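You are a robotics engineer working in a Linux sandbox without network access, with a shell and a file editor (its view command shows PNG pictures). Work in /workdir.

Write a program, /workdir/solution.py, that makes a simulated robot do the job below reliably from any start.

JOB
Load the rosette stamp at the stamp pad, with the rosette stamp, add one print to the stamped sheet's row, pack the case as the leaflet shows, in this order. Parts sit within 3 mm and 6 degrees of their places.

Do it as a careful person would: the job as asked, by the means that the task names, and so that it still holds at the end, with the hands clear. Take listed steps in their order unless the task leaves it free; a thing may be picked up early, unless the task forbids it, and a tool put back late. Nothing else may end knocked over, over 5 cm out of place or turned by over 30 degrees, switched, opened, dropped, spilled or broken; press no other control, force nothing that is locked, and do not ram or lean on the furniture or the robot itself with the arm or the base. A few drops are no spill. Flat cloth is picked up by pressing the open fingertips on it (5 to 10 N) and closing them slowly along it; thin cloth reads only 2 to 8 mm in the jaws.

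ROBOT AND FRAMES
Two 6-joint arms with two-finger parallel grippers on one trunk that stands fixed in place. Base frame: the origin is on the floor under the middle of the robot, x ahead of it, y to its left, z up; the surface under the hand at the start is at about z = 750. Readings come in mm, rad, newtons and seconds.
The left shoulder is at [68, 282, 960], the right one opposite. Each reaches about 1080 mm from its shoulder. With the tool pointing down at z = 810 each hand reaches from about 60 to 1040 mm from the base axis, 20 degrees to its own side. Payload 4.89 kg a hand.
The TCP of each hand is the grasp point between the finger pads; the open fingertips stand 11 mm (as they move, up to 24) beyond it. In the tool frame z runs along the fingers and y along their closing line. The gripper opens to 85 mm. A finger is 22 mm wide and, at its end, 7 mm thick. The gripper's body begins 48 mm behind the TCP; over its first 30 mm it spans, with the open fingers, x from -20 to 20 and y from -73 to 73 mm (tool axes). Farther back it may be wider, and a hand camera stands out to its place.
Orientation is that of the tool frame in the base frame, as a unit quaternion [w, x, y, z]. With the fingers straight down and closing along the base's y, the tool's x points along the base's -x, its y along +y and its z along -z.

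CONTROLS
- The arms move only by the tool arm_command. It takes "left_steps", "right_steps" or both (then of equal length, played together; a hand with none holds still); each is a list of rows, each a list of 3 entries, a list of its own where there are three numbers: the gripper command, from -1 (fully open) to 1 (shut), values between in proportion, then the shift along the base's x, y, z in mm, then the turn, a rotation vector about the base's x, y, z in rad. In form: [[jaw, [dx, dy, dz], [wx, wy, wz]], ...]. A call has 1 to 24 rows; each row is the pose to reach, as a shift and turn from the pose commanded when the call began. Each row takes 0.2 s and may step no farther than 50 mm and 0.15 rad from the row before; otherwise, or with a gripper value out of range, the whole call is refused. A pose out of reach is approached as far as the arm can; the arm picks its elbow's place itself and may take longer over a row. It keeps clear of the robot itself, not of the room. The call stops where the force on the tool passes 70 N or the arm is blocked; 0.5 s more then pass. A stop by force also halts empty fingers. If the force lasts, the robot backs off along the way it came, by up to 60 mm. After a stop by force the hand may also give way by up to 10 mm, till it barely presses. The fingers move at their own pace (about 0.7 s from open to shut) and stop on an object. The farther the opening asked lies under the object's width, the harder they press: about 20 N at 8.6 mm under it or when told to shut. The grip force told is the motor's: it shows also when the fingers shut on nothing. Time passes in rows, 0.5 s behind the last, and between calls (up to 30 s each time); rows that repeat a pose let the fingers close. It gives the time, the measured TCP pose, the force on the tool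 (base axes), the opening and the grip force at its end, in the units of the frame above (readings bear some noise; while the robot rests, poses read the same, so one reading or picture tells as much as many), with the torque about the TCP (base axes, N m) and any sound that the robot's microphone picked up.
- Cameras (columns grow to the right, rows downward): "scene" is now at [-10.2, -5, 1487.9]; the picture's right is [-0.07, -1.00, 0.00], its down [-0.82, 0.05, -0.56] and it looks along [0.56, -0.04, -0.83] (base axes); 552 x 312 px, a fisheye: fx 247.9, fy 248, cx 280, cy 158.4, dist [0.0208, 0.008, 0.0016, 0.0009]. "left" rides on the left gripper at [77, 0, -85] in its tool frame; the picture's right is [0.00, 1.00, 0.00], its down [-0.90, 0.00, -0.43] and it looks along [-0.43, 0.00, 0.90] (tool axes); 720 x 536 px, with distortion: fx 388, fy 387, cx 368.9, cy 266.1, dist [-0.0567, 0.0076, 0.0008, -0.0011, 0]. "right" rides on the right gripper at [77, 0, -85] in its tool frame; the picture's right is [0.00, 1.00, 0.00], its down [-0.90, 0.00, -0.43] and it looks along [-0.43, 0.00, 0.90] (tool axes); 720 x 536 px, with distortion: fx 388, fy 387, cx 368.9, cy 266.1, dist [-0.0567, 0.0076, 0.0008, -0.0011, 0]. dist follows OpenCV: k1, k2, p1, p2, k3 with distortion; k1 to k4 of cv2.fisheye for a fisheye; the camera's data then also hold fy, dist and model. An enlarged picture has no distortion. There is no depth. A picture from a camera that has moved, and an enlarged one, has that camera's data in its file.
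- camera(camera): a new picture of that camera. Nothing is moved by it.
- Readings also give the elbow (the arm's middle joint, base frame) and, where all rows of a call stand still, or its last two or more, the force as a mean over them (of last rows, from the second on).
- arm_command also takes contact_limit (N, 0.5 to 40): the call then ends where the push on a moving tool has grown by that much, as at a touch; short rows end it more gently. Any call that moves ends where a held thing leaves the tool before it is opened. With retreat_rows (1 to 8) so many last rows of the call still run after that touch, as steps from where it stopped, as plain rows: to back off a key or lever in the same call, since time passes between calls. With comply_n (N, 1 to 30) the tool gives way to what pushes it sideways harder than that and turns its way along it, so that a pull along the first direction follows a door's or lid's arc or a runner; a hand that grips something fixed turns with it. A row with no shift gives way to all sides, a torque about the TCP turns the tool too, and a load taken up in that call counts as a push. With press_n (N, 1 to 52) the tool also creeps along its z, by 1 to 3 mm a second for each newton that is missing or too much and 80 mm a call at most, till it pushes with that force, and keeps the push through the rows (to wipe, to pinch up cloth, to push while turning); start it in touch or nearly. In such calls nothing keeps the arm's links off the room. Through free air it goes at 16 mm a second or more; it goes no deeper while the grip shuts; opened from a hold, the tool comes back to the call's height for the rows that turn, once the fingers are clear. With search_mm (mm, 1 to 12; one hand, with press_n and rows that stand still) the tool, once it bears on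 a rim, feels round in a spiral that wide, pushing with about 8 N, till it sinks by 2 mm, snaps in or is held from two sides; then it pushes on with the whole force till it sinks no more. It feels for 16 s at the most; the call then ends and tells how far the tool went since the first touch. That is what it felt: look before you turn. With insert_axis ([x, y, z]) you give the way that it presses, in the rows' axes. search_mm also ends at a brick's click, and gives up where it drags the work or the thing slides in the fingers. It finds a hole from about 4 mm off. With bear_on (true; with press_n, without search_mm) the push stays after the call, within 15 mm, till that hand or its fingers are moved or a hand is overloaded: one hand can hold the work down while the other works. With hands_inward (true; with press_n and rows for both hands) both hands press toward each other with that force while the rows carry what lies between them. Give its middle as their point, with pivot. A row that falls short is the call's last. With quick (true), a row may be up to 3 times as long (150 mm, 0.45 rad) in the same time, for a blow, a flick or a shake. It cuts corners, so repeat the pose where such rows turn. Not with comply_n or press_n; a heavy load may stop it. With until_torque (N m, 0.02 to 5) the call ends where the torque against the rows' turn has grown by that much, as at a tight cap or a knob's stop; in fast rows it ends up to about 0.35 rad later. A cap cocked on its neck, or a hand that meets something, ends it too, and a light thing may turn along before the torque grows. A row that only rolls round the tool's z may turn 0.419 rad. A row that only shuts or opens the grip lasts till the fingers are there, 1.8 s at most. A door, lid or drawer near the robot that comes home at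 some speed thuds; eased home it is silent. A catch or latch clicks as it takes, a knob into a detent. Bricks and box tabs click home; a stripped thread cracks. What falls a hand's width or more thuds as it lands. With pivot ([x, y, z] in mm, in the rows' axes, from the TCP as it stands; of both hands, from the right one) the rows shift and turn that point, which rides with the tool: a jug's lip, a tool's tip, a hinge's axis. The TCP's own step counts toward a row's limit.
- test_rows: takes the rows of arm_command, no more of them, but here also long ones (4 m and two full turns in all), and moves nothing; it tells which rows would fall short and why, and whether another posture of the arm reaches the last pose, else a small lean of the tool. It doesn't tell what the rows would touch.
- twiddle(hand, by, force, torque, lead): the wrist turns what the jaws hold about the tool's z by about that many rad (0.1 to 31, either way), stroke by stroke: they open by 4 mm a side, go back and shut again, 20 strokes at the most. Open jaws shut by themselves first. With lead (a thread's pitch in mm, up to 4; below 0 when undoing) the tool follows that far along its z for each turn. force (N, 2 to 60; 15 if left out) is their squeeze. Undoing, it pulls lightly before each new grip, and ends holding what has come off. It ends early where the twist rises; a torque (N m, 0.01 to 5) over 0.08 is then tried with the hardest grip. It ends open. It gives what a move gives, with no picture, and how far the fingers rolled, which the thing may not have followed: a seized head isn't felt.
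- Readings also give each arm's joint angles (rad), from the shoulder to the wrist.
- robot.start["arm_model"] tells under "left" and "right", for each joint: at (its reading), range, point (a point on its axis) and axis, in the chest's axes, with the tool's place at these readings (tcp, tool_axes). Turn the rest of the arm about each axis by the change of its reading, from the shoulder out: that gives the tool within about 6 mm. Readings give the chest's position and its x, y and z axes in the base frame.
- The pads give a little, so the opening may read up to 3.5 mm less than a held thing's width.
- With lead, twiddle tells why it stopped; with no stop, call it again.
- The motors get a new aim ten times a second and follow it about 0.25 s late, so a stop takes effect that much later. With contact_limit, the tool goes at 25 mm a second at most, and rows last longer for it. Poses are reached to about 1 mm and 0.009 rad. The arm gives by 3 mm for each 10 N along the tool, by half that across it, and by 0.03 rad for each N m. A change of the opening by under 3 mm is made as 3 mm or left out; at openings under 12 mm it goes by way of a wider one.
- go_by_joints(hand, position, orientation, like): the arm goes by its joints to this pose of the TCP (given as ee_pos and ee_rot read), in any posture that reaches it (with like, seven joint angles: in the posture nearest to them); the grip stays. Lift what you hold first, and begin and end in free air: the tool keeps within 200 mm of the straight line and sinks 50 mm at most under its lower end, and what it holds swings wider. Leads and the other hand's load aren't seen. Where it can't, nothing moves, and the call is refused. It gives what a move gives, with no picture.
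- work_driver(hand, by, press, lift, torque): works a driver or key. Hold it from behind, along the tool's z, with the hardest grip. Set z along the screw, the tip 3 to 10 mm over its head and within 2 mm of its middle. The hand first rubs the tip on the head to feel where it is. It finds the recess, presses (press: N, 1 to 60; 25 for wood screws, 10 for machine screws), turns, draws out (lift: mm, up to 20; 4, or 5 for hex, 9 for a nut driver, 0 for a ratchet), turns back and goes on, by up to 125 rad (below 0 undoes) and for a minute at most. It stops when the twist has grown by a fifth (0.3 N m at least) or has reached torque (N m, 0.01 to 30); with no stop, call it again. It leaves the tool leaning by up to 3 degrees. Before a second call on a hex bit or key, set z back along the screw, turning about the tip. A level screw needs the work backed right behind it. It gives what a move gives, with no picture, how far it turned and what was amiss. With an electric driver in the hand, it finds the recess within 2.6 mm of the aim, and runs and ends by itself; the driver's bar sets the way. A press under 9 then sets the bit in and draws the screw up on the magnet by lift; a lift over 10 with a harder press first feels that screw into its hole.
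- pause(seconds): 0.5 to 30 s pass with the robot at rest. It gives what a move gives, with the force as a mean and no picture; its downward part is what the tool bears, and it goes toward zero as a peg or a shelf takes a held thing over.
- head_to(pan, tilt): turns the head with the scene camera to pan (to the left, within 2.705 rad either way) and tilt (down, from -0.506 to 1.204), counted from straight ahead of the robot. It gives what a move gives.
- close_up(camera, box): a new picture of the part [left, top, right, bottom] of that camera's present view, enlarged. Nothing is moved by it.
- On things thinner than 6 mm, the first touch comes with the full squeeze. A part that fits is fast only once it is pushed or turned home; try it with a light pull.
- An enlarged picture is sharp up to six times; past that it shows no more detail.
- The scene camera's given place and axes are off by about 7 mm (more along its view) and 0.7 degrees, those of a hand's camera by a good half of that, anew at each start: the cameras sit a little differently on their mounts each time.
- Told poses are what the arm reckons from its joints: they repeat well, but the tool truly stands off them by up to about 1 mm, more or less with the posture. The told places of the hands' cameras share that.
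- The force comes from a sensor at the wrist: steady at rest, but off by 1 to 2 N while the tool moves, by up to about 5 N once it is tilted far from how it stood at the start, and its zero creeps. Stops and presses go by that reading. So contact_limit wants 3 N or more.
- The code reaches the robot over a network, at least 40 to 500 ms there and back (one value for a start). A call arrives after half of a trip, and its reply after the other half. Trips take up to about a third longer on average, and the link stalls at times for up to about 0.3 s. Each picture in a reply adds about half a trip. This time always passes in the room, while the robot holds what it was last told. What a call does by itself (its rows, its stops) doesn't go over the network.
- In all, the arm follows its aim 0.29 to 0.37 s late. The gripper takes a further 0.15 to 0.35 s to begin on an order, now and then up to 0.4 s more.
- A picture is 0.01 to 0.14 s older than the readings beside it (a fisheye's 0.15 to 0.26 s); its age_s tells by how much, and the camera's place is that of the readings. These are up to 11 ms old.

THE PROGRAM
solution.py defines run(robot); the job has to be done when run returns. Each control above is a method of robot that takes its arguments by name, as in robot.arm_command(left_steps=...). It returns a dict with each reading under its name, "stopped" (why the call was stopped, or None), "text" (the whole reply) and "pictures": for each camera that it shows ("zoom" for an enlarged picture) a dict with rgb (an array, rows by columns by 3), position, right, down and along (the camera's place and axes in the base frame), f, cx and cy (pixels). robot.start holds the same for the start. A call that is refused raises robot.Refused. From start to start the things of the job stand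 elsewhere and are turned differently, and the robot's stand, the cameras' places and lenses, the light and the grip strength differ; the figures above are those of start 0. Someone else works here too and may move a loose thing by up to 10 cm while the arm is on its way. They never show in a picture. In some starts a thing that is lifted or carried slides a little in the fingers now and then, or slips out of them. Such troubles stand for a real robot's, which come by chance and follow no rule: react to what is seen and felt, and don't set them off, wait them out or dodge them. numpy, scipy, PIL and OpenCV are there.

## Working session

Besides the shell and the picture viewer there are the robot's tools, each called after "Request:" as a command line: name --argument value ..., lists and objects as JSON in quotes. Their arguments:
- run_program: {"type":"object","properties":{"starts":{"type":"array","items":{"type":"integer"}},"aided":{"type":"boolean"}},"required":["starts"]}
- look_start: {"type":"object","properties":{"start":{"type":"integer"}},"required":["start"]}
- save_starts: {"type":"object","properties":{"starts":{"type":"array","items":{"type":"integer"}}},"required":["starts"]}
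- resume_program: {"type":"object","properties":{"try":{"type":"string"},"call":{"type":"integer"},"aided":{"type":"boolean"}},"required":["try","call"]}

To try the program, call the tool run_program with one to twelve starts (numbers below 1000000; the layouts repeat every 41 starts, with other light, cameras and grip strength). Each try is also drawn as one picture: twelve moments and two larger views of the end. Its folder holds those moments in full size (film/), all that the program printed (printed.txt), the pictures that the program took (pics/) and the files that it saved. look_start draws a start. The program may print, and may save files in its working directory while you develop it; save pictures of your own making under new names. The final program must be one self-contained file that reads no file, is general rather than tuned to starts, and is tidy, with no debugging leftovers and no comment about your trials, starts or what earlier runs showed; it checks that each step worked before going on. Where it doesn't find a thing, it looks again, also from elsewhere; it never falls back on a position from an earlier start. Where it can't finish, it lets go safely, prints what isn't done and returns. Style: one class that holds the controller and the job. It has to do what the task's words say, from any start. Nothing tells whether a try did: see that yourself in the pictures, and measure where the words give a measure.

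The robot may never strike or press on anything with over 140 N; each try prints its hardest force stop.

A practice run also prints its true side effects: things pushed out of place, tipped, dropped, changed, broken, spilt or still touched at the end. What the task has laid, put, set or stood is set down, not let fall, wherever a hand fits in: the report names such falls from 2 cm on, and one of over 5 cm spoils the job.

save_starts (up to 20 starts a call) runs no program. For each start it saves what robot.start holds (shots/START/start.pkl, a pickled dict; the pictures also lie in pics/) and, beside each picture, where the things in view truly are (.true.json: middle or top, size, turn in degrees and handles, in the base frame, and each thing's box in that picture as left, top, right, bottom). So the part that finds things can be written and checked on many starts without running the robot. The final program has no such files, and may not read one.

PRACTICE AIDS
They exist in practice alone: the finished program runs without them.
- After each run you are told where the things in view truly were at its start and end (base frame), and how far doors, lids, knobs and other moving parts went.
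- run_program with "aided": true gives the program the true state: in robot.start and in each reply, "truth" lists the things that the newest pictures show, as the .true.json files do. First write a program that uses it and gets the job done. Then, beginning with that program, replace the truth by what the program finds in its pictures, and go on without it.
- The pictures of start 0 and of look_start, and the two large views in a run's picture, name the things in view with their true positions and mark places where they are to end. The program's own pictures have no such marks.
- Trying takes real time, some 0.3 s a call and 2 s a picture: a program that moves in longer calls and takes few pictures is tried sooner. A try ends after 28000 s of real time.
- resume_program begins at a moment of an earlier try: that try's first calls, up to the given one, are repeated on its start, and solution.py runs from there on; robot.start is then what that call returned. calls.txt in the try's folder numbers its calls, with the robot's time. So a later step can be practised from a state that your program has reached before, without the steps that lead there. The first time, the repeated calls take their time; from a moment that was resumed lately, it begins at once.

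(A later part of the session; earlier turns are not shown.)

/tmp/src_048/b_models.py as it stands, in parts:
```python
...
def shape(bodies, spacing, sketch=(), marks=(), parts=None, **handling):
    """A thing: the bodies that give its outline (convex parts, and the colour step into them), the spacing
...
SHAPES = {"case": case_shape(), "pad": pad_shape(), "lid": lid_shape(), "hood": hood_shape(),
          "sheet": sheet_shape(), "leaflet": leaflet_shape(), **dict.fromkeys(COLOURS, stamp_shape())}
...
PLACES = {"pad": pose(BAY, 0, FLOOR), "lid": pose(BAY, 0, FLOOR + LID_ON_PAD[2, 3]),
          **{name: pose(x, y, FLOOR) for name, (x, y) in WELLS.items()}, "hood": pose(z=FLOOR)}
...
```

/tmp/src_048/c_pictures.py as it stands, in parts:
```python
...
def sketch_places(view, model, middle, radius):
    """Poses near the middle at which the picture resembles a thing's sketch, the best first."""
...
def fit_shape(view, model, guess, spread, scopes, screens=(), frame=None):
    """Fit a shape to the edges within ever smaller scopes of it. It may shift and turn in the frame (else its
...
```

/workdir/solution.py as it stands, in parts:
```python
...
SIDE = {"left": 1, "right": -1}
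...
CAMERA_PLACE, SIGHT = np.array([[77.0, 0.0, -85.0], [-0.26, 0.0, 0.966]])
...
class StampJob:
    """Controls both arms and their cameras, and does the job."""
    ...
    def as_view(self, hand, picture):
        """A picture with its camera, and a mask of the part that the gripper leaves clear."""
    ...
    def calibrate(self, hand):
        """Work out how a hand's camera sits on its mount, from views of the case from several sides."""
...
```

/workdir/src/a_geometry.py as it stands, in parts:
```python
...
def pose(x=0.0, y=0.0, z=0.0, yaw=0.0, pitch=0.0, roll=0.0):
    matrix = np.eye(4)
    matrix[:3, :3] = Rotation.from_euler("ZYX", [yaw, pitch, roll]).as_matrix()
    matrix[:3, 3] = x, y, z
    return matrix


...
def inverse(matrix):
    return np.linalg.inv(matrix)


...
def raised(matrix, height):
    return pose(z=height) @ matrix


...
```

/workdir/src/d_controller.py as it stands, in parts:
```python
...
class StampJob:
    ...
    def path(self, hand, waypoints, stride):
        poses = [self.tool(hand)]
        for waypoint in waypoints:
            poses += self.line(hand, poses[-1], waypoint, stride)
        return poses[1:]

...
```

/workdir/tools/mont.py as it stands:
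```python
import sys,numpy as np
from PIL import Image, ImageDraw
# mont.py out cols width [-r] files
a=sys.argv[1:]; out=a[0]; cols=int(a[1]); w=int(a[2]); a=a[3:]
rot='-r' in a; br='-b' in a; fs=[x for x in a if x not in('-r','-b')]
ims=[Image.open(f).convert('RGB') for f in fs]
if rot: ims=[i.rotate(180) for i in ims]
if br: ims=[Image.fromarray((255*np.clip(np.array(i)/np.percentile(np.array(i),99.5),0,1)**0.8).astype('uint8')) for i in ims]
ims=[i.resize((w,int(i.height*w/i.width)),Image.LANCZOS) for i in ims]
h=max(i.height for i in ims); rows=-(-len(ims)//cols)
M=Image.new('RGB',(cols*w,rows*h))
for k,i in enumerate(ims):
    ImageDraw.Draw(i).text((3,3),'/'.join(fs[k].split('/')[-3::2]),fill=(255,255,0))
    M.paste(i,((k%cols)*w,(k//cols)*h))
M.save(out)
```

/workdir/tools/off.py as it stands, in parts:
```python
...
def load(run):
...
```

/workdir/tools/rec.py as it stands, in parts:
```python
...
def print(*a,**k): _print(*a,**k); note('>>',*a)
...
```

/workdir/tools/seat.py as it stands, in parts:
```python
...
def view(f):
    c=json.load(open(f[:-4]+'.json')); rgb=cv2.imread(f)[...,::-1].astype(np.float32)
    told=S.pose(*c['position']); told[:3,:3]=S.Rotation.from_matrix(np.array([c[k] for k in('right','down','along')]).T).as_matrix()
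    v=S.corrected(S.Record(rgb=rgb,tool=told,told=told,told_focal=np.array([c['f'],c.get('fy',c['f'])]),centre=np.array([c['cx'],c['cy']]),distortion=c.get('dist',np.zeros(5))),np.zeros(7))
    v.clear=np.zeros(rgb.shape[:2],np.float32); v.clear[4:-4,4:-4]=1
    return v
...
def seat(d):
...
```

```bash
cd /workdir; cat src/b_models.py; cat src/d_controller.py
```

```text
# ---------------------------------------------------------------- the robot

DESK = 750.0
SIDE = {"left": 1, "right": -1}
SHOULDER = np.array([60.0, 420.0, 960.0])
WRIST_BEHIND, WRIST_ASIDE, WRIST_LINK = 242.0, 133.0, 100.0
EASY_STRETCH, FULL_STRETCH, WRIST_ROLL, FULL_LEAN = 785.0, 810.0, 2.85, 0.8
CAMERA_PLACE, SIGHT = np.array([[77.0, 0.0, -85.0], [-0.26, 0.0, 0.966]])
JAWS = 85.0
DOWNWARD = pose(pitch=np.pi)
TRAVEL_HEIGHT = DESK + 125
RESTS = {"left": (380.0, 450.0, 1050.0), "right": (330.0, -660.0, 1050.0)}
GIVE = 0.5


def hand_pose(x, y, z, yaw=0.0, lean=0.0):
    """Fingers down, the camera behind them as seen along yaw, the fingertips leaning ahead."""
    return pose(x, y, z, yaw, -lean) @ DOWNWARD


def fingertip(opening):
    """How far the fingertips stand beyond the TCP."""
    return np.sqrt(57.5 ** 2 - (opening / 2 - 5.5) ** 2) - 33


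def gripper(opening):
    """The fingers, their linkage and the body, in the tool's frame."""
    tip, half = fingertip(opening), opening / 2
    parts = [prism(rectangle(44, 100), -85, -48)]
    for side in (-1, 1):
        parts.append(prism(rectangle(22, 7.5, y=side * (half + 3.75)), tip - 38, tip))
        parts.append(solid(level(rectangle(15, 9, y=side * (half + 8)), tip - 1),
                           level(rectangle(15, 20, y=side * (half + 12)), tip - 40)))
        parts.append(solid(level(rectangle(30, 26, y=side * (half + 13)), tip - 38),
                           level(rectangle(40, 30 + half / 2, y=side * (28 + 0.45 * half)), -60)))
    return parts


@lru_cache
def hand_points(opening):
    """Points on the gripper and its camera, in the tool's frame."""
    body, *fingers = gripper(opening)
    return np.vstack([surface(fingers, 4), surface([body, prism(rectangle(70, 80, x=65), -115, -78)], 10)])


def posture(hand, tool):
    """The arm's bearing, its stretch from shoulder to wrist and the wrist's roll at a tool pose."""
    wrist = tool[:3, 3] - WRIST_BEHIND * tool[:3, 2] - SHOULDER * [1, SIDE[hand], 1]
    aside = np.arcsin(min(1.0, WRIST_ASIDE / np.linalg.norm(wrist[:2])))
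    bearing = np.arctan2(wrist[1], wrist[0]) + SIDE[hand] * aside
    link = np.cross(tool[:3, 2], [-np.sin(bearing), np.cos(bearing), 0])
    link /= np.linalg.norm(link)
    span = wrist - WRIST_LINK * link
    stretch = np.hypot(span[:2] @ [np.cos(bearing), np.sin(bearing)], span[2])
    return bearing, stretch, np.arctan2(-link @ tool[:3, 1], -link @ tool[:3, 0])


# ---------------------------------------------------------------- the things

FLOOR, DECK, BAY, WELL = 5.6, 13.0, -68.0, 14.2
WELLS = {name: (5.6 + 33.0 * (k % 4), 20.0 if k < 4 else -20.0)
         for k, name in enumerate(["rosette", "star", "heart", "sun", "moon", "flower", "arrow"])}
STAMP_HEIGHT, LABEL, PRINT = 27.0, 4.7, 9.0
FELT, HOOD_ROOF = 11.5, 34.3
TOP, LYING = pose(z=STAMP_HEIGHT), pose(-11, 0, 15.5, pitch=1.94)
FALLEN = (pose(-4, 0, 7, pitch=0.5), pose(-8, 0, 11, pitch=0.95), pose(-11, 0, 17, pitch=1.57), LYING)
LEANS = (0, 0.25, -0.25, 0.5, -0.5)

DESK_COLOUR, WOOD, PURPLE, WHITE = (51, 40, 29), (140, 111, 72), (85, 68, 125), (172, 175, 168)
COLOURS = {"rosette": (124, 97, 136), "star": (124, 97, 136), "heart": (135, 81, 101), "sun": (135, 113, 46),
           "moon": (65, 98, 134), "flower": (135, 81, 42), "arrow": (130, 50, 51),
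           "leaf": (90, 118, 53), "tick": (62, 110, 73), "drop": (64, 111, 122)}
BRIGHTER, DARKER, ANY = np.full(3, 0.58), np.full(3, -0.58), np.zeros(3)
BLUER, WARMER, GREYER = np.array([[-0.3, -0.35, 0.9], [0.8, 0.5, 0.0], [0.3, 0.5, 0.8]])


def mark(outline, z, step, window=None):
    """A printed edge: the colour step into it, and the window, at the deck's height, in which it shows."""
    return Record(loop=level(outline, z), step=step, window=window)


def shape(bodies, spacing, sketch=(), marks=(), parts=None, **handling):
    """A thing: the bodies that give its outline (convex parts, and the colour step into them), the spacing
    of its edge points, its sketch from above, its solid parts and, if it is handled, its grips and width."""
    parts = parts or [part for body, _ in bodies for part in body]
    corners = np.vstack([part.corners for part in parts])
    return Record(bodies=bodies, spacing=spacing, sketch=sketch, marks=marks, parts=parts, corners=corners,
                  skin=surface(parts, 10) if handling else None, height=corners[:, 2].max(),
                  radius=np.linalg.norm(corners[:, :2], axis=1).max(), **handling)


def pinch(width, x, z, yaw, lean=0.0):
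    """The tool's pose in a thing's frame with the fingertips at x and their lowest corner at z."""
    return hand_pose(x, 0, z + 11 * abs(np.sin(lean)), yaw, lean) @ pose(z=-fingertip(width))


def case_shape():
    parts = [prism(rectangle(256, 92), 0, FLOOR), prism(rectangle(144, 82, 51), FLOOR, DECK),
             prism(rectangle(8, 82, -119), FLOOR, DECK)]
    parts += [prism(rectangle(27, 8.5, x, y), FLOOR, DECK) for x, y in rectangle(67, 73.5, BAY)]
    bay = rectangle(84, 58, BAY)
    marks = [mark(bay, FLOOR + 0.2, BLUER, rectangle(92, 63, BAY))]
    sketch = [(rectangle(256, 92), WOOD), (bay, PURPLE)]
    for name, (x, y) in WELLS.items():
        sketch.append((circle(WELL, x, y), np.multiply(COLOURS[name], 0.7)))
        if name != "rosette":
            marks += [mark(circle(radius, x, y), FLOOR + 0.2, step, circle(WELL - 1.5, x, y))
                      for radius, step in ((10.97, DARKER), (9.57, BRIGHTER))]
    outline = [parts[0], prism(rectangle(171, 82, 37.5), FLOOR, DECK), prism(rectangle(35, 82, -105.5), FLOOR, DECK)]
    return shape([(outline, WARMER)], 2.5, sketch, marks, parts)


def pad_shape():
    rims = [level(np.vstack([circle(radius, x, y, 16) for x, y in rectangle(80, 54)]), z)
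            for radius, z in ((2.4, 0.4), (3, 1), (3, 12.3), (2.4, 12.9))]
    parts = [solid(*rims), prism(rectangle(83.4, 4.8, y=27.6), 10, 14.2)]
    felt = rectangle(81.25, 52.9, y=-1.3)
    grips = [pinch(60, x, 3.5, yaw, lean) for x, yaw, lean in product((0, -26, 26), turns(2), LEANS)]
    return shape([(parts, BLUER)], 1.5, [(rectangle(86, 60), PURPLE), (felt, (35, 32, 60))],
                 [mark(felt, 12.6, DARKER, rectangle(90, 60, y=-7))], width=60, grips=grips)


def lid_shape():
    """The lid has no back wall; it is gripped at an end, where its skirt stands out past the pad."""
    parts = [prism(rectangle(91.1, 57, y=-3.05), 11.5, 12.6), prism(rectangle(91.1, 1.5, y=-30.8), 8.8, 12.6)]
    skirt = np.array([[31.5, 0], [31.5, 12.6], [-31.5, 12.6], [-31.5, 8.8], [-23.2, 0]])
    for x in (-44.8, 44.8):
        parts.append(solid(*(np.c_[np.full(len(skirt), x + half), skirt] for half in (-0.75, 0.75))))
    grips = [pose(yaw=end) @ pinch(63, 40.5 + 11 * np.cos(lean), 7, yaw, lean * np.cos(yaw))
             for end in turns(2) for yaw in turns(2) for lean in (0, 0.25, 0.45)]
    return shape([(parts, BRIGHTER)], 1.5, [(rectangle(91, 57, y=-3), WHITE)], width=63, grips=grips)


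def hood_shape():
    """The hood is clear and its outline faint, so the head of its knob counts thrice."""
    shell = [prism(rectangle(252.5, 89.1), 8, HOOD_ROOF)]
    knob = [turned((7.9, HOOD_ROOF), (7.9, 43)), turned((7.9, 41.7), (11, 43.7), (11, 53.6), (8.8, 56))]
    sketch = [(rectangle(254, 90), (71, 68, 67)), (circle(11), WOOD)]
    grips = [pinch(22, 0, 38, np.pi / 2 + yaw, lean) for yaw in turns(2) for lean in (0, 0.2, -0.2)]
    parts = [prism(rectangle(254, 90), 0, HOOD_ROOF)] + knob
    bodies = [(shell, GREYER), (knob, WARMER)] + [(knob[1:], WARMER)] * 2
    return shape(bodies, 2.0, sketch, parts=parts, width=22, grips=grips)


def emblem(name):
    """A stamp's emblem as layers of (outlines, inked), in units of its radius."""
    def discs(radius, ring, count):
        return [circle(radius, x, y) for x, y in polar([ring] * count)]

    if name == "rosette":
        wave = 0.935 + 0.045 * np.cos(14 * turns(168))
        return [([polar(wave + 0.06)], 1), ([polar(wave - 0.06)], 0), (discs(0.063, 0.72, 16), 1),
                (discs(0.165, 0.325, 6) + [circle(0.08)], 0.6), (discs(0.135, 0.325, 6), 0)]
    t = turns(60)
    heart = 0.038 * np.c_[16 * np.sin(t) ** 3, 2.5 + np.cos(np.outer(t, [1, 2, 3, 4])) @ [13, -5, -2, -1]]
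    ray = level(rectangle(0.09, 0.27, y=0.615), 0)
    arrow = np.array([[0, 0.68], [-0.5, 0], [-0.19, 0], [-0.19, -0.68], [0.19, -0.68], [0.19, 0], [0.5, 0]])
    figures = {"star": [([polar([0.75, 0.31] * 5)], 1)], "heart": [([heart], 1)], "arrow": [([arrow], 1)],
               "sun": [([circle(0.32)] + [transform(pose(yaw=yaw), ray)[:, :2] for yaw in turns(12)], 1)],
               "moon": [([circle(0.62)], 1), ([circle(0.52, 0.3, 0.15)], 0)], "flower": [(discs(0.23, 0.43, 5), 1)]}
    return [([circle(1)], 1), ([circle(0.872)], 0)] + figures[name]


def stamp_shape():
    parts = [turned((13, 3.3), (13.5, 3.8), (13.5, 8), (13.1, 8.4)), turned((6.8, 8), (6.7, 25.5), (5.7, STAMP_HEIGHT))]
    grips = [pinch(13.3, 0, 11, yaw, lean) for yaw, lean in product(turns(24), LEANS)]
    grips += [inverse(LYING) @ pinch(13.3, x, 1.6, yaw, -lean * np.cos(yaw))
              for yaw in turns(2) for x, lean in ((7.5, 0.37), (8.5, 0.25), (13, 0))]
    return shape([(parts, ANY)], 1.0, width=13.3, grips=grips)


def label_shape(name):
    """The dark ring round a stamp's emblem, in the frame of the stamp's top."""
    marks = [mark(LABEL * outlines[0], 0, DARKER if inked else BRIGHTER) for outlines, inked in emblem(name)[:2]]
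    return shape([], 0.4, marks=marks, parts=[turned((LABEL, -1), (LABEL, 0))])


def sheet_shape():
    return shape([([prism(rectangle(210, 297), 0, 0.1)], BRIGHTER)], 3.0, [(rectangle(210, 297), WHITE)])


def leaflet_shape():
    """A board that leans back on a stand; its frame lies under the middle of its foot."""
    face = [(x, y, z) for x in (-211, 211) for y, z in ((0, 0), (0.6, 0), (148, 274), (148.6, 274))]
    return shape([([solid(face)], BRIGHTER)], 4.0, parts=[solid(face, level(rectangle(422, 190, y=95), 0))])


SHAPES = {"case": case_shape(), "pad": pad_shape(), "lid": lid_shape(), "hood": hood_shape(),
          "sheet": sheet_shape(), "leaflet": leaflet_shape(), **dict.fromkeys(COLOURS, stamp_shape())}
LABELS = {name: label_shape(name) for name in WELLS}
PLAIN_RING = LABELS["star"]
STAMP_AND_DIE = shape([(SHAPES["star"].parts + [turned((PRINT, 0), (PRINT, 3.4))], ANY)], 1.0)
TABLE = shape([([prism(rectangle(3000, 3000), DESK - 30, DESK)], ANY)], 3.0)

# The parts of the desk in which a search for each thing begins.
ZONES = {"case": (550, -240), "hood": (700, -240), "sheet": (750, 10), "lid": (800, 280), "pad": (800, 280),
         **{name: (730, 180) if name in ("rosette", "star") else (810, -240) for name in COLOURS}}

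# Where things are set aside, in the sheet's frame. Both hands reach the middle. The rosette, which
# can roll, is kept far from the desk's edges.
MIDDLE, FRONT_LEFT, BESIDE_SHEET = (-30, -235), (-180, -235), (-240, 0)

# The leaflet's order: each part's place in the case, and how often its look repeats in a turn.
LID_ON_PAD = pose(0, -1.4, 2)
# The pad is set down in the middle of its bay; the lid then slides it back until the two are centred together.
PLACES = {"pad": pose(BAY, 0, FLOOR), "lid": pose(BAY, 0, FLOOR + LID_ON_PAD[2, 3]),
          **{name: pose(x, y, FLOOR) for name, (x, y) in WELLS.items()}, "hood": pose(z=FLOOR)}
COVERED = {"lid": ["pad"], "hood": ["lid", *WELLS]}
FOLDS = {**dict.fromkeys(PLACES, 1), "rosette": 2, "star": 5, "sun": 12, "flower": 5, "hood": 2}


# ---------------------------------------------------------------- the controller and the job

# How far a fit expects a thing to be shifted along and turned about x, y and z.
STANDING = np.array([5, 5, 0.7, 0.002, 0.002, 0.1])
ASKEW = np.array([5, 5, 5, 0.1, 0.1, 0.1])
ROUGHLY = np.array([15, 15, 15, 0.01, 0.01, 0.3])
IN_JAWS = np.array([2, 1, 2, 0.01, 0.05, 0.02])
SHIFTED = np.array([5, 5, 10, 0, 0, 0])
TIPPED = np.array([0, 0, 0, 0.1, 0.1, 0])
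GOOD_FIT = {**dict.fromkeys(SHAPES, 0.65), "pad": 0.55, "hood": 0.5}
BEST_FIT = {**dict.fromkeys(SHAPES, 0.91), "hood": 0.74}
OVERVIEW, WORK_WIDTH = 390, 960
PAPER_GAP = 1.2
TRIES = 10


class Setback(Exception):
    """A step has not worked, and may be tried again."""


class StampJob:
    """Controls both arms and their cameras, and does the job."""

    def __init__(self, robot):
        self.robot = robot
        self.state = dict(robot.start)
        self.jaws = dict.fromkeys(SIDE, JAWS)
        self.held = dict.fromkeys(SIDE)
        self.optics = {hand: np.zeros(7) for hand in SIDE}
        self.gains = dict.fromkeys(SIDE, 1.0)
        self.lens = {hand: self.as_view(hand, robot.start["pictures"][hand]) for hand in SIDE}
        self.gains = {hand: white_balance(self.lens[hand]) for hand in SIDE}
        self.resting = dict.fromkeys(SIDE, False)
        self.at, self.first_at = {}, {}
        self.packed = set()
        self.misses, self.uses = [], Counter()
        self.print_place = None
        self.pressed = False
        self.steps_done = 0

    # ------------------------------------------------------------ moving

    def tool(self, hand):
        w, x, y, z = self.state[f"{hand}_ee_rot"]
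        matrix = pose(*self.state[f"{hand}_ee_pos"])
        matrix[:3, :3] = Rotation.from_quat([x, y, z, w]).as_matrix()
        return matrix

    def free_hands(self):
        return [hand for hand in SIDE if not self.held[hand]]

    def opening(self, hand):
        return self.state[f"{hand}_opening"]

    def lift_force(self, hand):
        return self.state[f"{hand}_ft_force"][2]

    def play(self, hand, poses, **options):
        """Send poses as rows; false if the arm was stopped on the way or fell short."""
        origin = self.tool(hand)
        jaw = 1 - 2 * self.jaws[hand] / JAWS
        for first in range(0, len(poses), 24):
            part = poses[first:first + 24]
            rows = [[jaw, (step[:3, 3] - origin[:3, 3]).tolist(),
                     Rotation.from_matrix(step[:3, :3] @ origin[:3, :3].T).as_rotvec().tolist()] for step in part]
            self.state.update(self.robot.arm_command(**{f"{hand}_steps": rows}, **options))
            self.check_holds()
            if self.state["stopped"] or np.linalg.norm((self.tool(hand) - part[-1])[:3, 3]) > 12:
                return False
            origin = part[-1]
        return True

    def check_holds(self):
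        """Notice when a held thing has left the fingers."""
        for hand, load in self.held.items():
            if load and self.opening(hand) < load.model.width - 4:
                self.held[hand] = None
                self.at[load.name] = levelled(self.tool(hand) @ load.pose, DESK)
                raise Setback(f"the {load.name} slipped out of the fingers")

    def line(self, hand, start, end, stride):
        """Poses on a straight line, turning the way round that the wrist allows."""
        def numbers(tool):
            yaw, pitch, roll = Rotation.from_matrix((tool @ DOWNWARD)[:3, :3]).as_euler("ZYX")
            bearing = posture(hand, tool)[0]
            return np.r_[tool[:3, 3], bearing + wrap(yaw - bearing), pitch, roll]

        first = numbers(start)
        change = numbers(end) - first
        count = int(max(np.linalg.norm(change[:3]) / stride, np.linalg.norm(change[3:]) / 0.11)) + 1
        return [pose(*(first + change * (k + 1) / count)) @ DOWNWARD for k in range(count)]

    def path(self, hand, waypoints, stride):
        poses = [self.tool(hand)]
        for waypoint in waypoints:
            poses += self.line(hand, poses[-1], waypoint, stride)
        return poses[1:]

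    def move(self, hand, *waypoints, stride=40.0):
        """Move through free air."""
        self.play(hand, self.path(hand, waypoints, stride))
        if self.state["stopped"]:
            raise Setback(f"the {hand} arm was stopped: {self.state['stopped']}")

    def feel(self, hand, *waypoints, stride, limit):
        """Move until the tool touches something; true if it did not get to the end."""
        return not self.play(hand, self.path(hand, waypoints, stride), contact_limit=limit)

    def set_jaws(self, hand, opening, rise=0.0):
        """Open or shut the fingers, with the hand at rest or slowly rising."""
        self.jaws[hand] = opening
        self.play(hand, self.path(hand, [raised(self.tool(hand), rise)], 1.05))

    def travel(self, hand, target, height=TRAVEL_HEIGHT):
        """Go to a pose at no less than a height on the way, with the other hand out of the way."""
        self.rest("left" if hand == "right" else "right")
        self.resting[hand] = False
        self.cross(hand, target, height)

    def cross(self, hand, target, height):
        up, over = (raised(end, max(0.0, height - end[2, 3])) for end in (self.tool(hand), target))
        self.move(hand, up, up, over, over, target, stride=30.0 if self.held[hand] else 45.0)

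    def rest(self, hand):
        if self.held[hand]:
            self.put_back(hand)
        if not self.resting[hand]:
            self.jaws[hand] = JAWS
            self.cross(hand, hand_pose(*RESTS[hand]), TRAVEL_HEIGHT)
            self.resting[hand] = True

    # ------------------------------------------------------------ looking

    def as_view(self, hand, picture):
        """A picture with its camera, and a mask of the part that the gripper leaves clear."""
        tool = self.tool(hand)
        told = pose(*transform(tool, CAMERA_PLACE))
        axes = np.array([picture[axis] for axis in ("right", "down", "along")]).T
        told[:3, :3] = Rotation.from_matrix(axes).as_matrix()
        view = corrected(Record(rgb=picture["rgb"].astype(np.float32) * self.gains[hand], tool=tool, told=told,
                                told_focal=np.array([picture["f"], picture.get("fy", picture["f"])]),
                                centre=np.array([picture["cx"], picture["cy"]]),
                                distortion=picture.get("dist", np.zeros(5))), self.optics[hand])
        view.clear = np.zeros(view.rgb.shape[:2], np.float32)
        view.clear[4:-4, 4:-4] = 1
        for part in gripper(self.opening(hand)):
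            hull = cv2.convexHull(np.clip(project(view, transform(tool, part.corners)), -9000, 9000).astype(np.int32))
            cv2.fillConvexPoly(view.clear, hull, 0)
            cv2.polylines(view.clear, [hull], True, 0, int(view.focal[0] / 55))
        return view

    def look(self, hand):
        self.state.update(self.robot.camera(camera=hand))
        return self.as_view(hand, self.state["pictures"][hand])

    def look_close(self, hand, point, radius):
        """An enlarged picture of what lies within a radius of a point."""
        lens = corrected(self.lens[hand], self.optics[hand])
        lens.camera = self.tool(hand) @ inverse(lens.tool) @ lens.camera
        size = np.array(lens.rgb.shape[1::-1])
        reach = radius * lens.focal[1] / np.linalg.norm(point - lens.camera[:3, 3])
        half = size / size[1] * np.clip(reach, 44, size[1] / 2)
        middle = np.clip(project(lens, point), half, size - half)
        self.state.update(self.robot.close_up(camera=hand, box=[int(k) for k in np.r_[middle - half, middle + half]]))
        return self.as_view(hand, self.state["pictures"]["zoom"])

    def look_at(self, hand, name, where):
        """A picture of a thing, enlarged unless the thing is big."""
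        model = SHAPES[name]
        if model.radius > 100:
            return self.look(hand)
        return self.look_close(hand, transform(where, [0, 0, model.height / 2]), max(model.radius + 8, 34))

    def face(self, hand, point, distance, turn=0.0, lean=-0.1):
        """Bring the camera over a point, tipped toward the shoulder as far as reach and room demand."""
        bearing = posture(hand, hand_pose(*point))[0]
        tool = hand_pose(0, 0, 0, bearing + turn, lean)
        tool[:3, 3] = -tool[:3, :3] @ (distance * SIGHT + CAMERA_PLACE)
        for tip in np.arange(0, 1.0, 0.05):
            target = pose(*point, bearing, -tip) @ pose(yaw=-bearing) @ tool
            room = clearance(transform(target, hand_points(JAWS)), self.obstacles(None))
            if posture(hand, target)[1] < EASY_STRETCH and room > 15:
                break
        self.travel(hand, target)

    def others(self, name):
        """All things but one, standing or held, as (shape, pose)."""
        things = [(SHAPES[other], where) for other, where in self.at.items() if other != name]
        return things + [(load.model, self.tool(hand) @ load.pose)
                         for hand, load in self.held.items() if load and load.name != name]

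    def fit(self, view, name, guess, spread, reach, frame=None):
        """Fit a thing's shape to a picture in which other things hide parts of it. The case counts as
        a little lower, so that what barely stands out of it is not taken as hidden."""
        screens = [(model, raised(where, -2.0 * (model is SHAPES["case"]))) for model, where in self.others(name)
                   if model is not SHAPES[name] or apart(where, guess) > 20]
        if name == "case" and self.packed and apart(self.at["case"], guess) > 4:
            screens += [(SHAPES[part], guess @ PLACES[part]) for part in self.packed]
        outline = STAMP_AND_DIE if name in COLOURS and toppled(guess) else SHAPES[name]
        return fit_shape(view, outline, guess, spread, np.geomspace(reach, 0.6, 5), screens, frame)

    def best_fit(self, view, name, starts, spread, reaches, frame=None):
        """The best of the fits from several starts; a later one has to be clearly better."""
        best = starts[0], 0.0
        for start, reach in product(starts, reaches):
            where, quality = self.fit(view, name, start, spread, reach, frame)
            if quality > best[1] + 0.04:
                best = where, quality
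            if best[1] > BEST_FIT[name]:
                break
        return best

    def support(self, view, name, where, quality):
        """How many points of a thing's outline bear a fit out."""
        return quality * len(model_edges(view, SHAPES[name], where, self.others(name))[0])

    def calibrate(self, hand):
        """Work out how a hand's camera sits on its mount, from views of the case from several sides."""
        self.glimpse(hand, "case")
        case, views = levelled(self.at["case"], DESK), []
        for turn, lean in ((-1.1, 0.0), (0.0, 0.45), (1.1, 0.0)):
            self.face(hand, case[:3, 3], 240, turn, lean)
            views.append(self.look(hand))

        def errors(values):
            return np.concatenate([misfit(seen, corrected(seen.view, values[:7]), case @ offset(values[7:]))
                                   for seen in edges])

        values, spread = np.zeros(13), np.array([5, 5, 7, 0.01, 0.01, 0.01, 0.01, 10, 10, 0.3, 0, 0, 0.05])
        for scope in np.geomspace(10, 1.2, 7):
            edges = [seen_edges(corrected(view, values[:7]), SHAPES["case"], case @ offset(values[7:]),
                                self.others("case"), scope) for view in views]
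            if None in edges:
                raise Setback("the case is out of sight")
            weight = np.concatenate([seen.weight for seen in edges])
            values = solve(errors, weight, values, spread, scope / 2)
        borne_out = weight * (np.abs(errors(values)) < 0.6)
        if min(map(np.mean, np.split(borne_out, np.cumsum([len(seen.weight) for seen in edges[:-1]])))) < 0.7:
            raise Setback("the views of the case do not agree")
        self.optics[hand], self.at["case"] = values[:7], case @ offset(values[7:])
```

```bash
cd /workdir; ls runs/048_start1064/pics | grep png | sed -n 50,90p | tr '\n' ' '; echo; sed -n 195,235p runs/048_start1064/calls.txt; cat tools/lidtrace.py; cat tools/lidtest.py
```

```text
162_zoom.png 168_left.png 169_zoom.png 176_zoom.png 178_zoom.png 181_right.png 182_zoom.png 186_zoom.png 188_zoom.png 194_left.png 195_zoom.png 201_left.png 202_zoom.png 210_zoom.png 212_zoom.png 214_zoom.png 220_left.png 221_zoom.png 228_zoom.png 230_zoom.png 232_zoom.png 238_left.png 239_zoom.png 245_left.png 246_zoom.png 252_zoom.png 256_right.png 258_zoom.png 260_zoom.png 266_right.png 267_zoom.png 273_zoom.png 275_zoom.png 277_zoom.png 283_right.png 284_zoom.png 290_zoom.png 292_zoom.png 295_zoom.png 300_right.png 301_zoom.png 
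195 394.9 s close_up
196 398.7 s arm_command
197 400.2 s arm_command
198 402.5 s arm_command
199 407.8 s arm_command
200 407.9 s camera
201 408.2 s close_up
202 410.4 s arm_command
203 412.6 s arm_command
204 413.7 s arm_command
205 415.4 s arm_command
206 417.1 s arm_command
207 417.2 s camera
208 417.6 s close_up
209 419.7 s arm_command
210 421.8 s arm_command
211 423.1 s arm_command
212 425.0 s arm_command
213 427.4 s arm_command
214 427.5 s close_up
215 433.7 s arm_command
216 438.2 s arm_command
217 438.3 s camera
218 441.4 s arm_command
219 441.5 s close_up
220 446.7 s arm_command
221 446.8 s close_up
222 451.4 s arm_command
223 453.0 s arm_command
224 455.3 s arm_command
225 459.3 s arm_command
226 459.4 s camera
227 459.8 s close_up
228 462.9 s arm_command
229 465.3 s arm_command
230 466.6 s arm_command
231 468.5 s arm_command
232 471.2 s arm_command
233 471.3 s close_up
234 475.7 s arm_command
235 475.8 s close_up


def run(robot):
    job = StampJob(robot)
    out = open("trace.txt", "w")

    def six(m):
        return m[:3, 3].round(1).tolist(), Rotation.from_matrix(m[:3, :3]).as_rotvec().round(3).tolist()
    for title, *step in job.steps():
        if "print" not in title:
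            job.persist(*step)
        if title.startswith("bring"):
            break
    job.persist(job.pack, "pad")
    pick, inspect, feel, hover = job.pick, job.inspect_hold, job.feel, job.hover

    def picked(hand, name, grip):
        job.grip = grip
        print("pick", hand, name, six(grip), file=out, flush=True)
        pick(hand, name, grip)

    def inspected(hand):
        inspect(hand)
        load = job.held[hand]
        t = [(k["centre"], k.get("tilt"), k.get("foot_top_z")) for k in job.state["truth"] if k["name"] == "stamp pad lid"]
        where = job.tool(hand) @ load.pose
        print("  held", six(job.grip @ load.pose), "est centre", transform(where, [0, 0, 6.3]).round(1), "tilt %.1f" % np.degrees(tilt(where)), "true", t,
              "pad", six(inverse(job.at["case"] @ PLACES["pad"]) @ job.at["pad"]) if "pad" in job.at else None, file=out, flush=True)

    def hovered(hand, *a):
        job.seat = None
        job.seat = hover(hand, *a)
        job.free = np.array(job.state[f"{hand}_ft_force"]), np.array(job.state[f"{hand}_moment"])
        return job.seat

    def felt(hand, *way, **k):
        r = feel(hand, *way, **k)
        if job.held[hand] and getattr(job, "seat", None) is not None:
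            R = job.at["case"][:3, :3].T
            print("    feel", (R @ (job.tool(hand) - job.seat)[:3, 3]).round(1), "F", (R @ (job.state[f"{hand}_ft_force"] - job.free[0])).round(1),
                  "M", (R @ (job.state[f"{hand}_moment"] - job.free[1])).round(2), "open", job.opening(hand), r, file=out, flush=True)
        return r
    job.pick, job.inspect_hold, job.feel, job.hover = picked, inspected, felt, hovered
    for k in range(3):
        try:
            job.pack("lid")
            print("OK", file=out, flush=True)
            job.persist(job.set_aside, "lid", FRONT_LEFT)
        except Setback as e:
            print("SETBACK", e, file=out, flush=True)
    job.withdraw()


def run(robot):
    job = StampJob(robot)
    slide = job.slide_home
    notes = []

    def traced(hand, seat):
        def rel():
            return (job.at["case"][:3, :3].T @ (job.tool(hand) - seat)[:3, 3]).round(1).tolist()
        a, fa = rel(), job.lift_force(hand) - job.free
        slide(hand, seat)
        notes.append(f"{a} {fa:.1f}N -> {rel()} {job.lift_force(hand) - job.free:.1f}N{' STOP' if job.state['stopped'] else ''}")
    job.slide_home = traced
    hover = job.hover

    def hovered(hand, *a):
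        seat = hover(hand, *a)
        job.free = job.lift_force(hand)
        return seat
    job.hover = hovered
    for title, *step in job.steps():
        if "print" not in title:
            job.persist(*step)
        if title.startswith("bring"):
            break
    for k in range(3):
        job.persist(job.pack, "pad")
        job.persist(job.pack, "lid")
        error = inverse(job.at["case"] @ PLACES["lid"]) @ job.at["lid"]
        hand = "left" if job.resting["right"] else "right"
        truth = {t["name"]: t for t in robot.camera(camera=hand)["truth"]}
        out = ""
        if "stamp case" in truth:
            case = pose(*truth["stamp case"]["centre"][:2], 750, heading(job.at["case"]))
            for name, y in (("stamp pad", 1.45), ("stamp pad lid", 0)):
                if name in truth:
                    out += f" {name[-3:]} {(transform(inverse(case), truth[name]['centre']) - [BAY, y, 0]).round(1).tolist()}"
        print(notes[-1], "seen", error[:3, 3].round(1).tolist(), f"{tilt(error):.2f}", "true" + out)
        if k < 2:
            job.persist(job.set_aside, "lid", FRONT_LEFT)
    job.withdraw()
```

```bash
cd /workdir; python3 tools/mont.py /tmp/m3.png 2 900 runs/048_start1064/pics/{202_zoom,210_zoom,212_zoom,214_zoom}.png; ls runs/048_start1059/pics/*zoom.png | tail -8
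cat > /tmp/lt.py <<'E'
import sys,glob,json,numpy as np,cv2
sys.path.insert(0,'/workdir'); sys.argv=['x','none']
exec(open('/workdir/tools/seat.py').read().split('import glob')[0])
def one(d):
    zs=sorted(glob.glob(d+'/pics/*_zoom.png')); f=zs[-8]; v=view(f)
    wide=view(max(g for g in glob.glob(d+'/pics/*_right.png')+glob.glob(d+'/pics/*_left.png') if g<f))
    e=wide.camera[:3,3]; a=wide.camera[:3,2]; q=e+a*(760-e[2])/a[2]; q[2]=750
    fits=[S.fit_shape(wide,S.SHAPES['case'],g@S.pose(yaw=t),np.array([9,9,.3,.002,.002,.1]),np.geomspace(8,0.5,7),[(S.SHAPES['lid'],g@S.pose(yaw=t)@S.pose(-68,0,7.5))]) for g in S.sketch_places(wide,S.SHAPES['case'],q,60)[:2] for t in (0,np.pi)]
    c=v.camera[:3,3]+v.camera[:3,:3]@np.r_[(np.array(v.rgb.shape[1::-1])/2-v.centre)/v.focal,1]*1; ray=c-v.camera[:3,3]; mid=v.camera[:3,3]+ray*(765-v.camera[2,3])/ray[2]
    case=min((w for w,k in fits),key=lambda w:np.linalg.norm((w@S.pose(-68))[:2,3]-mid[:2]))
    L=S.pose(-68,0,7.6)
    scr=[(S.SHAPES[n],case@S.PLACES[n]) for n in ('lid',*S.WELLS)]
    case,q=S.fit_shape(wide,S.SHAPES['case'],case,np.array([5,5,8,.008,.008,.02]),np.geomspace(5,0.5,8),scr)
    sp=np.array([3,3,4,.1,.1,.05]); sc=np.geomspace(3.5,0.4,8)
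    lid,ql=S.fit_shape(v,S.SHAPES['lid'],case@L,sp,sc,[(S.SHAPES['case'],S.raised(case,-2))])
    x=S.inverse(case@L)@lid
    print(d[-4:],'q %.2f'%q,x[:3,3].round(1),S.Rotation.from_matrix(x[:3,:3]).as_rotvec().round(3),'%.2f'%ql)
for d in sorted(glob.glob('/workdir/runs/048*')): one(d)
E
python3 /tmp/lt.py
```

```text
runs/048_start1059/pics/330_zoom.png
runs/048_start1059/pics/331_zoom.png
runs/048_start1059/pics/332_zoom.png
runs/048_start1059/pics/333_zoom.png
runs/048_start1059/pics/334_zoom.png
runs/048_start1059/pics/335_zoom.png
runs/048_start1059/pics/336_zoom.png
runs/048_start1059/pics/337_zoom.png
1055 q 0.94 [-0.9  0.9 -0.6] [ 0.011 -0.054 -0.014] 0.89
1056 q 0.74 [-1.  -0.5 -0.9] [-0.018 -0.034  0.009] 0.92
1059 q 1.00 [-0.  -0.1  0.7] [-0.005 -0.005 -0.005] 0.97
1060 q 0.81 [-0.2  1.1  0.8] [-0.004 -0.001  0.001] 0.98
1061 q 0.85 [-0.1  1.   0.8] [ 0.003 -0.007 -0.005] 0.98
1062 q 0.84 [ 0.3 -0.9  0.6] [-0.004 -0.006 -0.001] 0.99
1063 q 0.85 [0.3 1.  0.9] [ 0.004 -0.006  0.002] 0.98
1064 q 0.92 [-0.4  0.7  2.2] [-0.019 -0.004  0.003] 0.99
1065 q 0.75 [-2.9 -0.   8.6] [ 0.009  0.002 -0.001] 0.99
1066 q 0.95 [-0.3  0.7  0.8] [-0.003 -0.002  0.001] 0.97
1067 q 0.84 [-0.4  1.2  1. ] [0.002 0.004 0.002] 0.98
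1068 q 0.90 [-1.2 -0.1 -0.5] [-0.001 -0.052 -0.008] 0.87
```

View /tmp/m3.png

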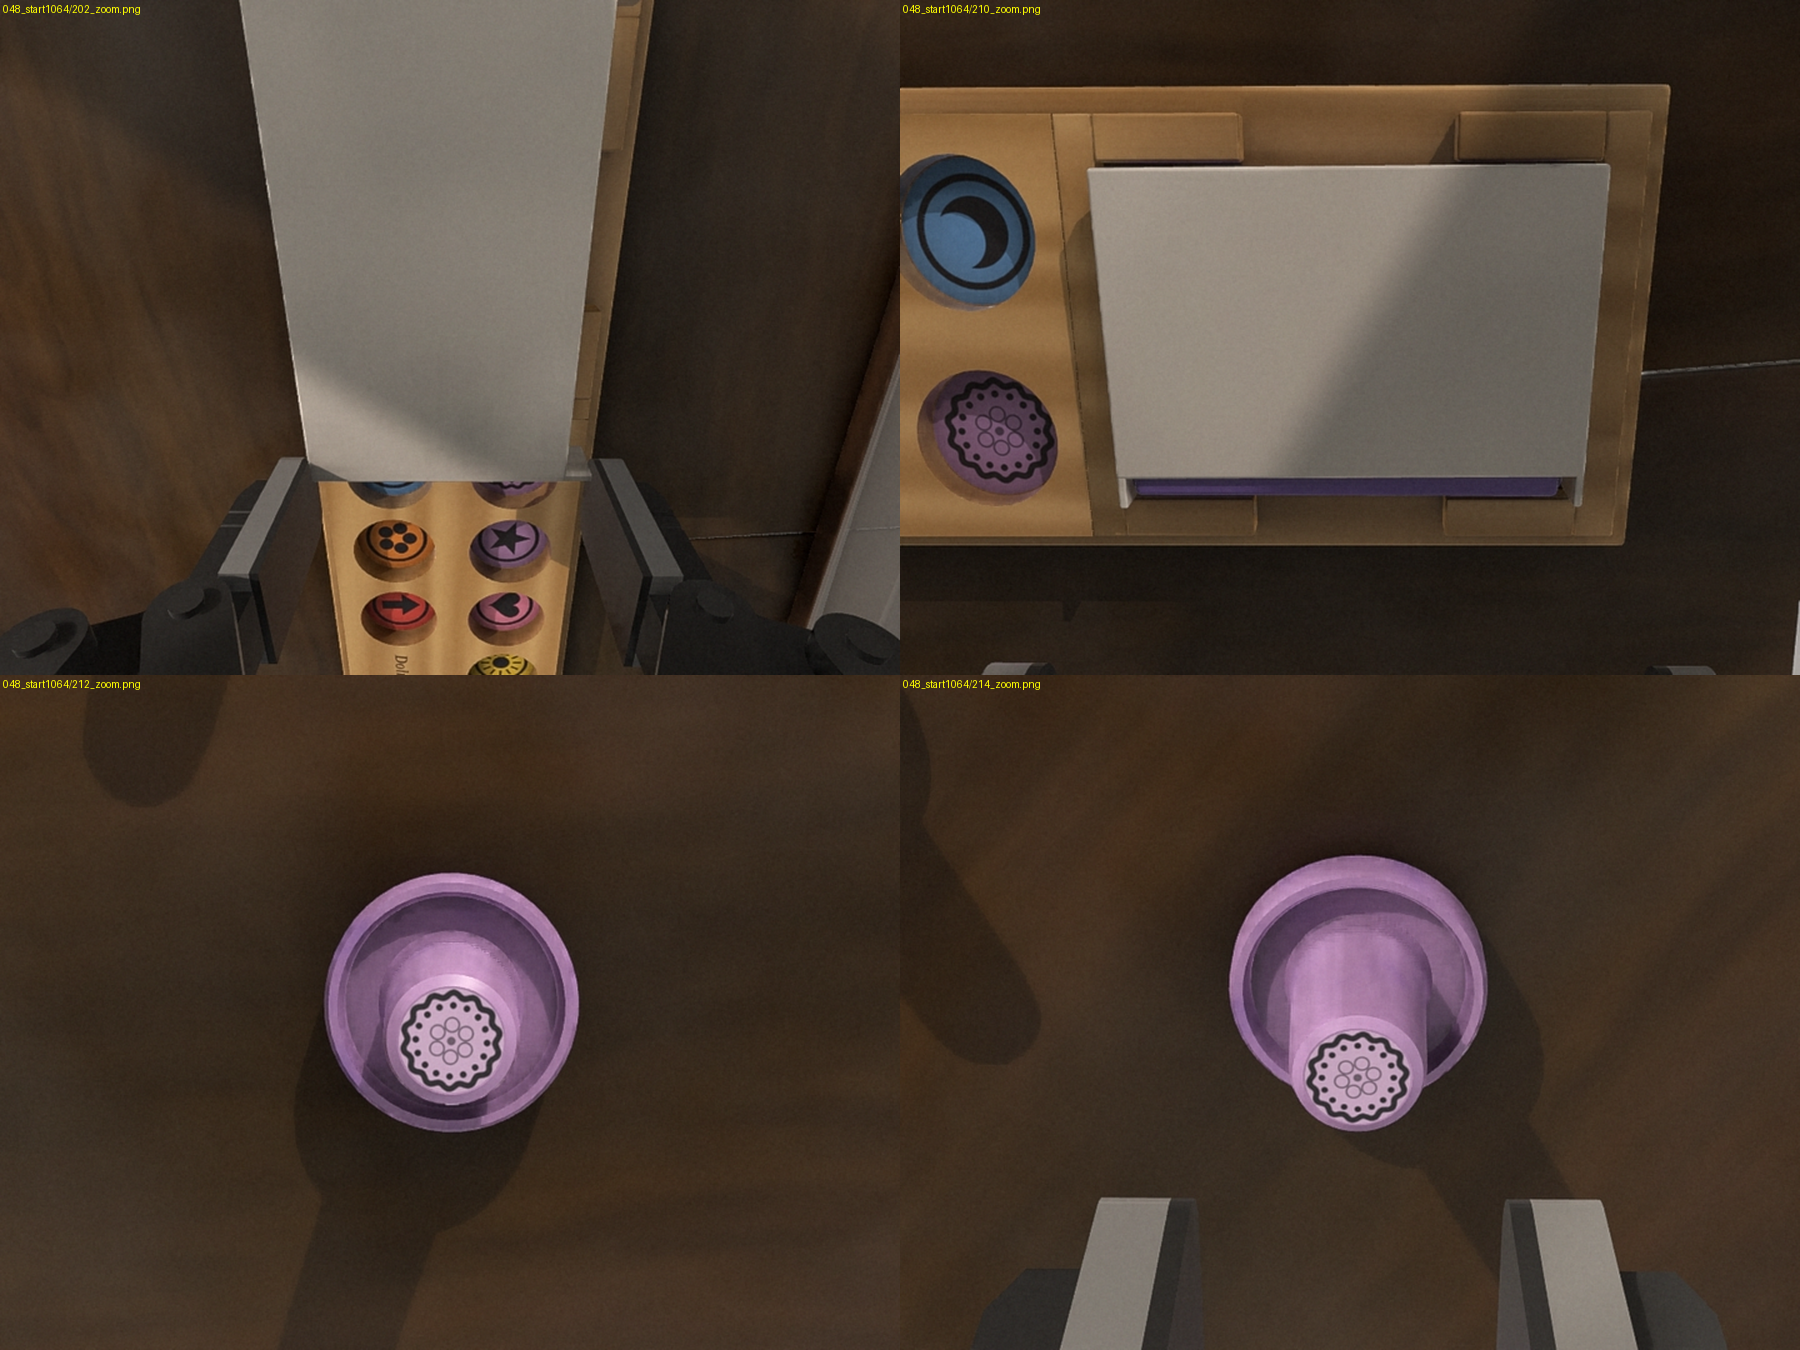

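```bash
cd /workdir; L=""; for s in 1055 1056 1059 1060 1061 1062 1063 1064 1065 1066 1067 1068; do L="$L $(ls runs/048_start$s/pics/*zoom.png | tail -8 | head -1)"; done; python3 tools/mont.py /tmp/m2.png 3 660 $L
```

```text
(no output)
```

View /tmp/m2.png

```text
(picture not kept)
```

```bash
cd /workdir; ls runs/048_start1063/pics | grep png | head -24 | tr '\n' ' '; echo; cat > tools/replay.py <<'E'
# helpers that rebuild calibrated views from the pictures of a finished run
import sys,glob,os,json,pickle,numpy as np,cv2
sys.path.insert(0,'/workdir')
from solution import *
import solution as S
START=pickle.load(open('/workdir/shots/0/start.pkl','rb'))
def pic(f):
    c=json.load(open(f[:-4]+'.json')); c['rgb']=cv2.imread(f)[...,::-1]; return c
def set_pose(state,hand,c,opening):
    down,al=np.array(c['down']),np.array(c['along']); c0=START['pictures'][hand]
    w,x,y,z=START[hand+'_ee_rot']; R0=Rotation.from_quat([x,y,z,w]).as_matrix()
    M=R0.T@np.array([c0[k] for k in('right','down','along')]).T
    Rm=Rotation.from_matrix(np.array([c[k] for k in('right','down','along')]).T@M.T)
    q=Rm.as_quat(); state[hand+'_ee_rot']=[q[3],*q[:3]]; state[hand+'_ee_pos']=np.array(c['position'])-Rm.apply(CAMERA_PLACE); state[hand+'_opening']=opening
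def job_of(d):
    st=dict(START); st['pictures']={}
    for h in SIDE:
        f=d+'/pics/000_%s.png'%h
        if not os.path.exists(f): f=sorted(glob.glob(d+'/pics/*_%s.png'%h))[0]
        st['pictures'][h]=pic(f); set_pose(st,h,st['pictures'][h],85.)
    class R: Refused=Exception; start=st
    j=StampJob(R())
    def view(hand,f,opening=85.):
        c=pic(f); set_pose(j.state,hand,c,opening); return j.as_view(hand,c)
    j.view=view
    for h in('right','left'):
        fs=[f for f in sorted(glob.glob(d+'/pics/*_%s.png'%h)) if '/000_' not in f]
        if h=='left': j.at['case']=j.at['case']
        it=iter(fs); j.face=lambda *a,**k:None; j.look=lambda hand:view(hand,next(it))
        for k in range(4):
            try: j.calibrate(h); break
            except Setback as e: print(d[-4:],h,e)
    return j
E
cat > /tmp/h.py <<'E'
import sys; sys.path.insert(0,'/workdir/tools')
from replay import *
d='/workdir/runs/048_start1063'; j=job_of(d); print(j.optics)
for f in sorted(glob.glob(d+'/pics/*_right.png')+glob.glob(d+'/pics/*_left.png')):
    n=int(os.path.basename(f)[:3])
    if n<350: continue
    c=pic(f); print(os.path.basename(f),np.round(c['position']),np.round(c['along'],2),end=' | ')
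E
python3 /tmp/h.py
```

```text
000_left.png 000_right.png 000_scene.png 004_right.png 007_right.png 009_right.png 012_right.png 015_right.png 018_right.png 022_left.png 026_left.png 028_left.png 031_left.png 034_left.png 037_left.png 039_left.png 042_left.png 043_zoom.png 045_left.png 048_zoom.png 051_left.png 053_zoom.png 056_left.png 058_left.png 
{'left': array([ 3.75596676e+00, -9.69947262e-01, -6.83680370e+00, -5.96959765e-03,
        1.38279313e-03,  2.40957530e-03, -2.79973646e-03]), 'right': array([-6.31696135e-01,  1.26906238e-01, -7.45356275e+00,  3.26604847e-03,
       -2.47126273e-04, -8.12191722e-05,  1.58566948e-04])}
352_right.png [ 527. -164.  940.] [ 0.43  0.06 -0.9 ] | 353_right.png [ 527. -164.  940.] [ 0.43  0.06 -0.9 ] | 360_right.png [ 732. -161. 1018.] [ 0.19  0.01 -0.98] | 362_right.png [ 562. -160. 1015.] [ 0.33  0.05 -0.94] | 372_right.png [ 732. -161. 1017.] [ 0.18  0.01 -0.98] | 374_right.png [ 657. -164.  948.] [ 0.43  0.02 -0.9 ] | 380_right.png [ 526. -163.  940.] [ 0.43  0.07 -0.9 ] | 381_right.png [ 526. -163.  940.] [ 0.43  0.07 -0.9 ] | 387_right.png [ 731. -161. 1017.] [ 0.19  0.01 -0.98] | 389_right.png [ 562. -158. 1015.] [ 0.33  0.05 -0.94] | 400_right.png [ 732. -161. 1018.] [ 0.18  0.01 -0.98] | 402_right.png [ 680. -163.  963.] [ 0.24  0.01 -0.97] | 407_right.png [ 550. -160.  955.] [ 0.24  0.04 -0.97] | 408_right.png [ 550. -160.  955.] [ 0.24  0.04 -0.97] | 414_right.png [ 732. -161. 1017.] [ 0.18  0.01 -0.98] | 416_right.png [ 562. -158. 1016.] [ 0.33  0.05 -0.94] | 427_right.png [ 733. -160. 1017.] [ 0.18  0.01 -0.98] | 429_right.png [ 680. -163.  964.] [ 0.24  0.02 -0.97] | 434_right.png [ 550. -161.  955.] [ 0.24  0.04 -0.97] | 435_right.png [ 550. -161.  955.] [ 0.24  0.04 -0.97] | 442_right.png [ 733. -161. 1017.] [ 0.19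  0.01 -0.98] | 444_right.png [ 561. -159. 1016.] [ 0.33  0.05 -0.94] | 454_right.png [ 734. -160. 1017.] [ 0.18  0.01 -0.98] | 456_right.png [ 637. -164.  933.] [ 0.6   0.03 -0.8 ] | 461_right.png [ 506. -167.  923.] [ 0.59  0.09 -0.8 ] | 462_right.png [ 506. -167.  923.] [ 0.59  0.09 -0.8 ] | 469_right.png [ 734. -160. 1018.] [ 0.18  0.01 -0.98] | 471_right.png [ 562. -158. 1016.] [ 0.33  0.05 -0.94] | 481_right.png [ 733. -159. 1017.] [ 0.18  0.01 -0.98] | 483_right.png [ 638. -163.  933.] [ 0.6   0.03 -0.8 ] | 488_right.png [ 507. -167.  924.] [ 0.59  0.09 -0.8 ] | 489_right.png [ 507. -167.  924.] [ 0.59  0.09 -0.8 ] | 496_right.png [ 733. -159. 1017.] [ 0.18  0.02 -0.98] | 498_right.png [ 562. -158. 1015.] [ 0.33  0.05 -0.94] | 508_right.png [ 732. -158. 1018.] [ 0.18  0.01 -0.98] | 510_right.png [ 658. -162.  948.] [ 0.43  0.02 -0.9 ] | 515_right.png [ 526. -164.  939.] [ 0.43  0.06 -0.9 ] | 516_right.png [ 526. -164.  939.] [ 0.43  0.06 -0.9 ] | 523_right.png [ 733. -158. 1018.] [ 0.18  0.01 -0.98] | 525_right.png [ 562. -159. 1015.] [ 0.33  0.05 -0.94] | 535_right.png [ 733. -157. 1017.] [ 0.18  0.01 -0.98] | 537_right.png [ 657. -160.  948.] [ 0.43  0.02 -0.9 ] | 542_right.png [ 528. -164.  940.] [ 0.42  0.06 -0.9 ] | 543_right.png [ 528. -164.  940.] [ 0.42  0.06 -0.9 ] | 550_right.png [ 733. -157. 1017.] [ 0.19  0.01 -0.98] | 552_right.png [ 562. -159. 1015.] [ 0.33  0.05 -0.94] | 562_right.png [ 734. -158. 1018.] [ 0.18  0.01 -0.98] | 565_left.png [ 658. -160.  948.] [ 0.43  0.02 -0.9 ] | 570_left.png [ 527. -162.  939.] [ 0.42  0.06 -0.9 ] | 571_left.png [ 527. -162.  939.] [ 0.42  0.06 -0.9 ] | 578_left.png [ 603. -154. 1017.] [ 0.18  0.03 -0.98] | 
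```

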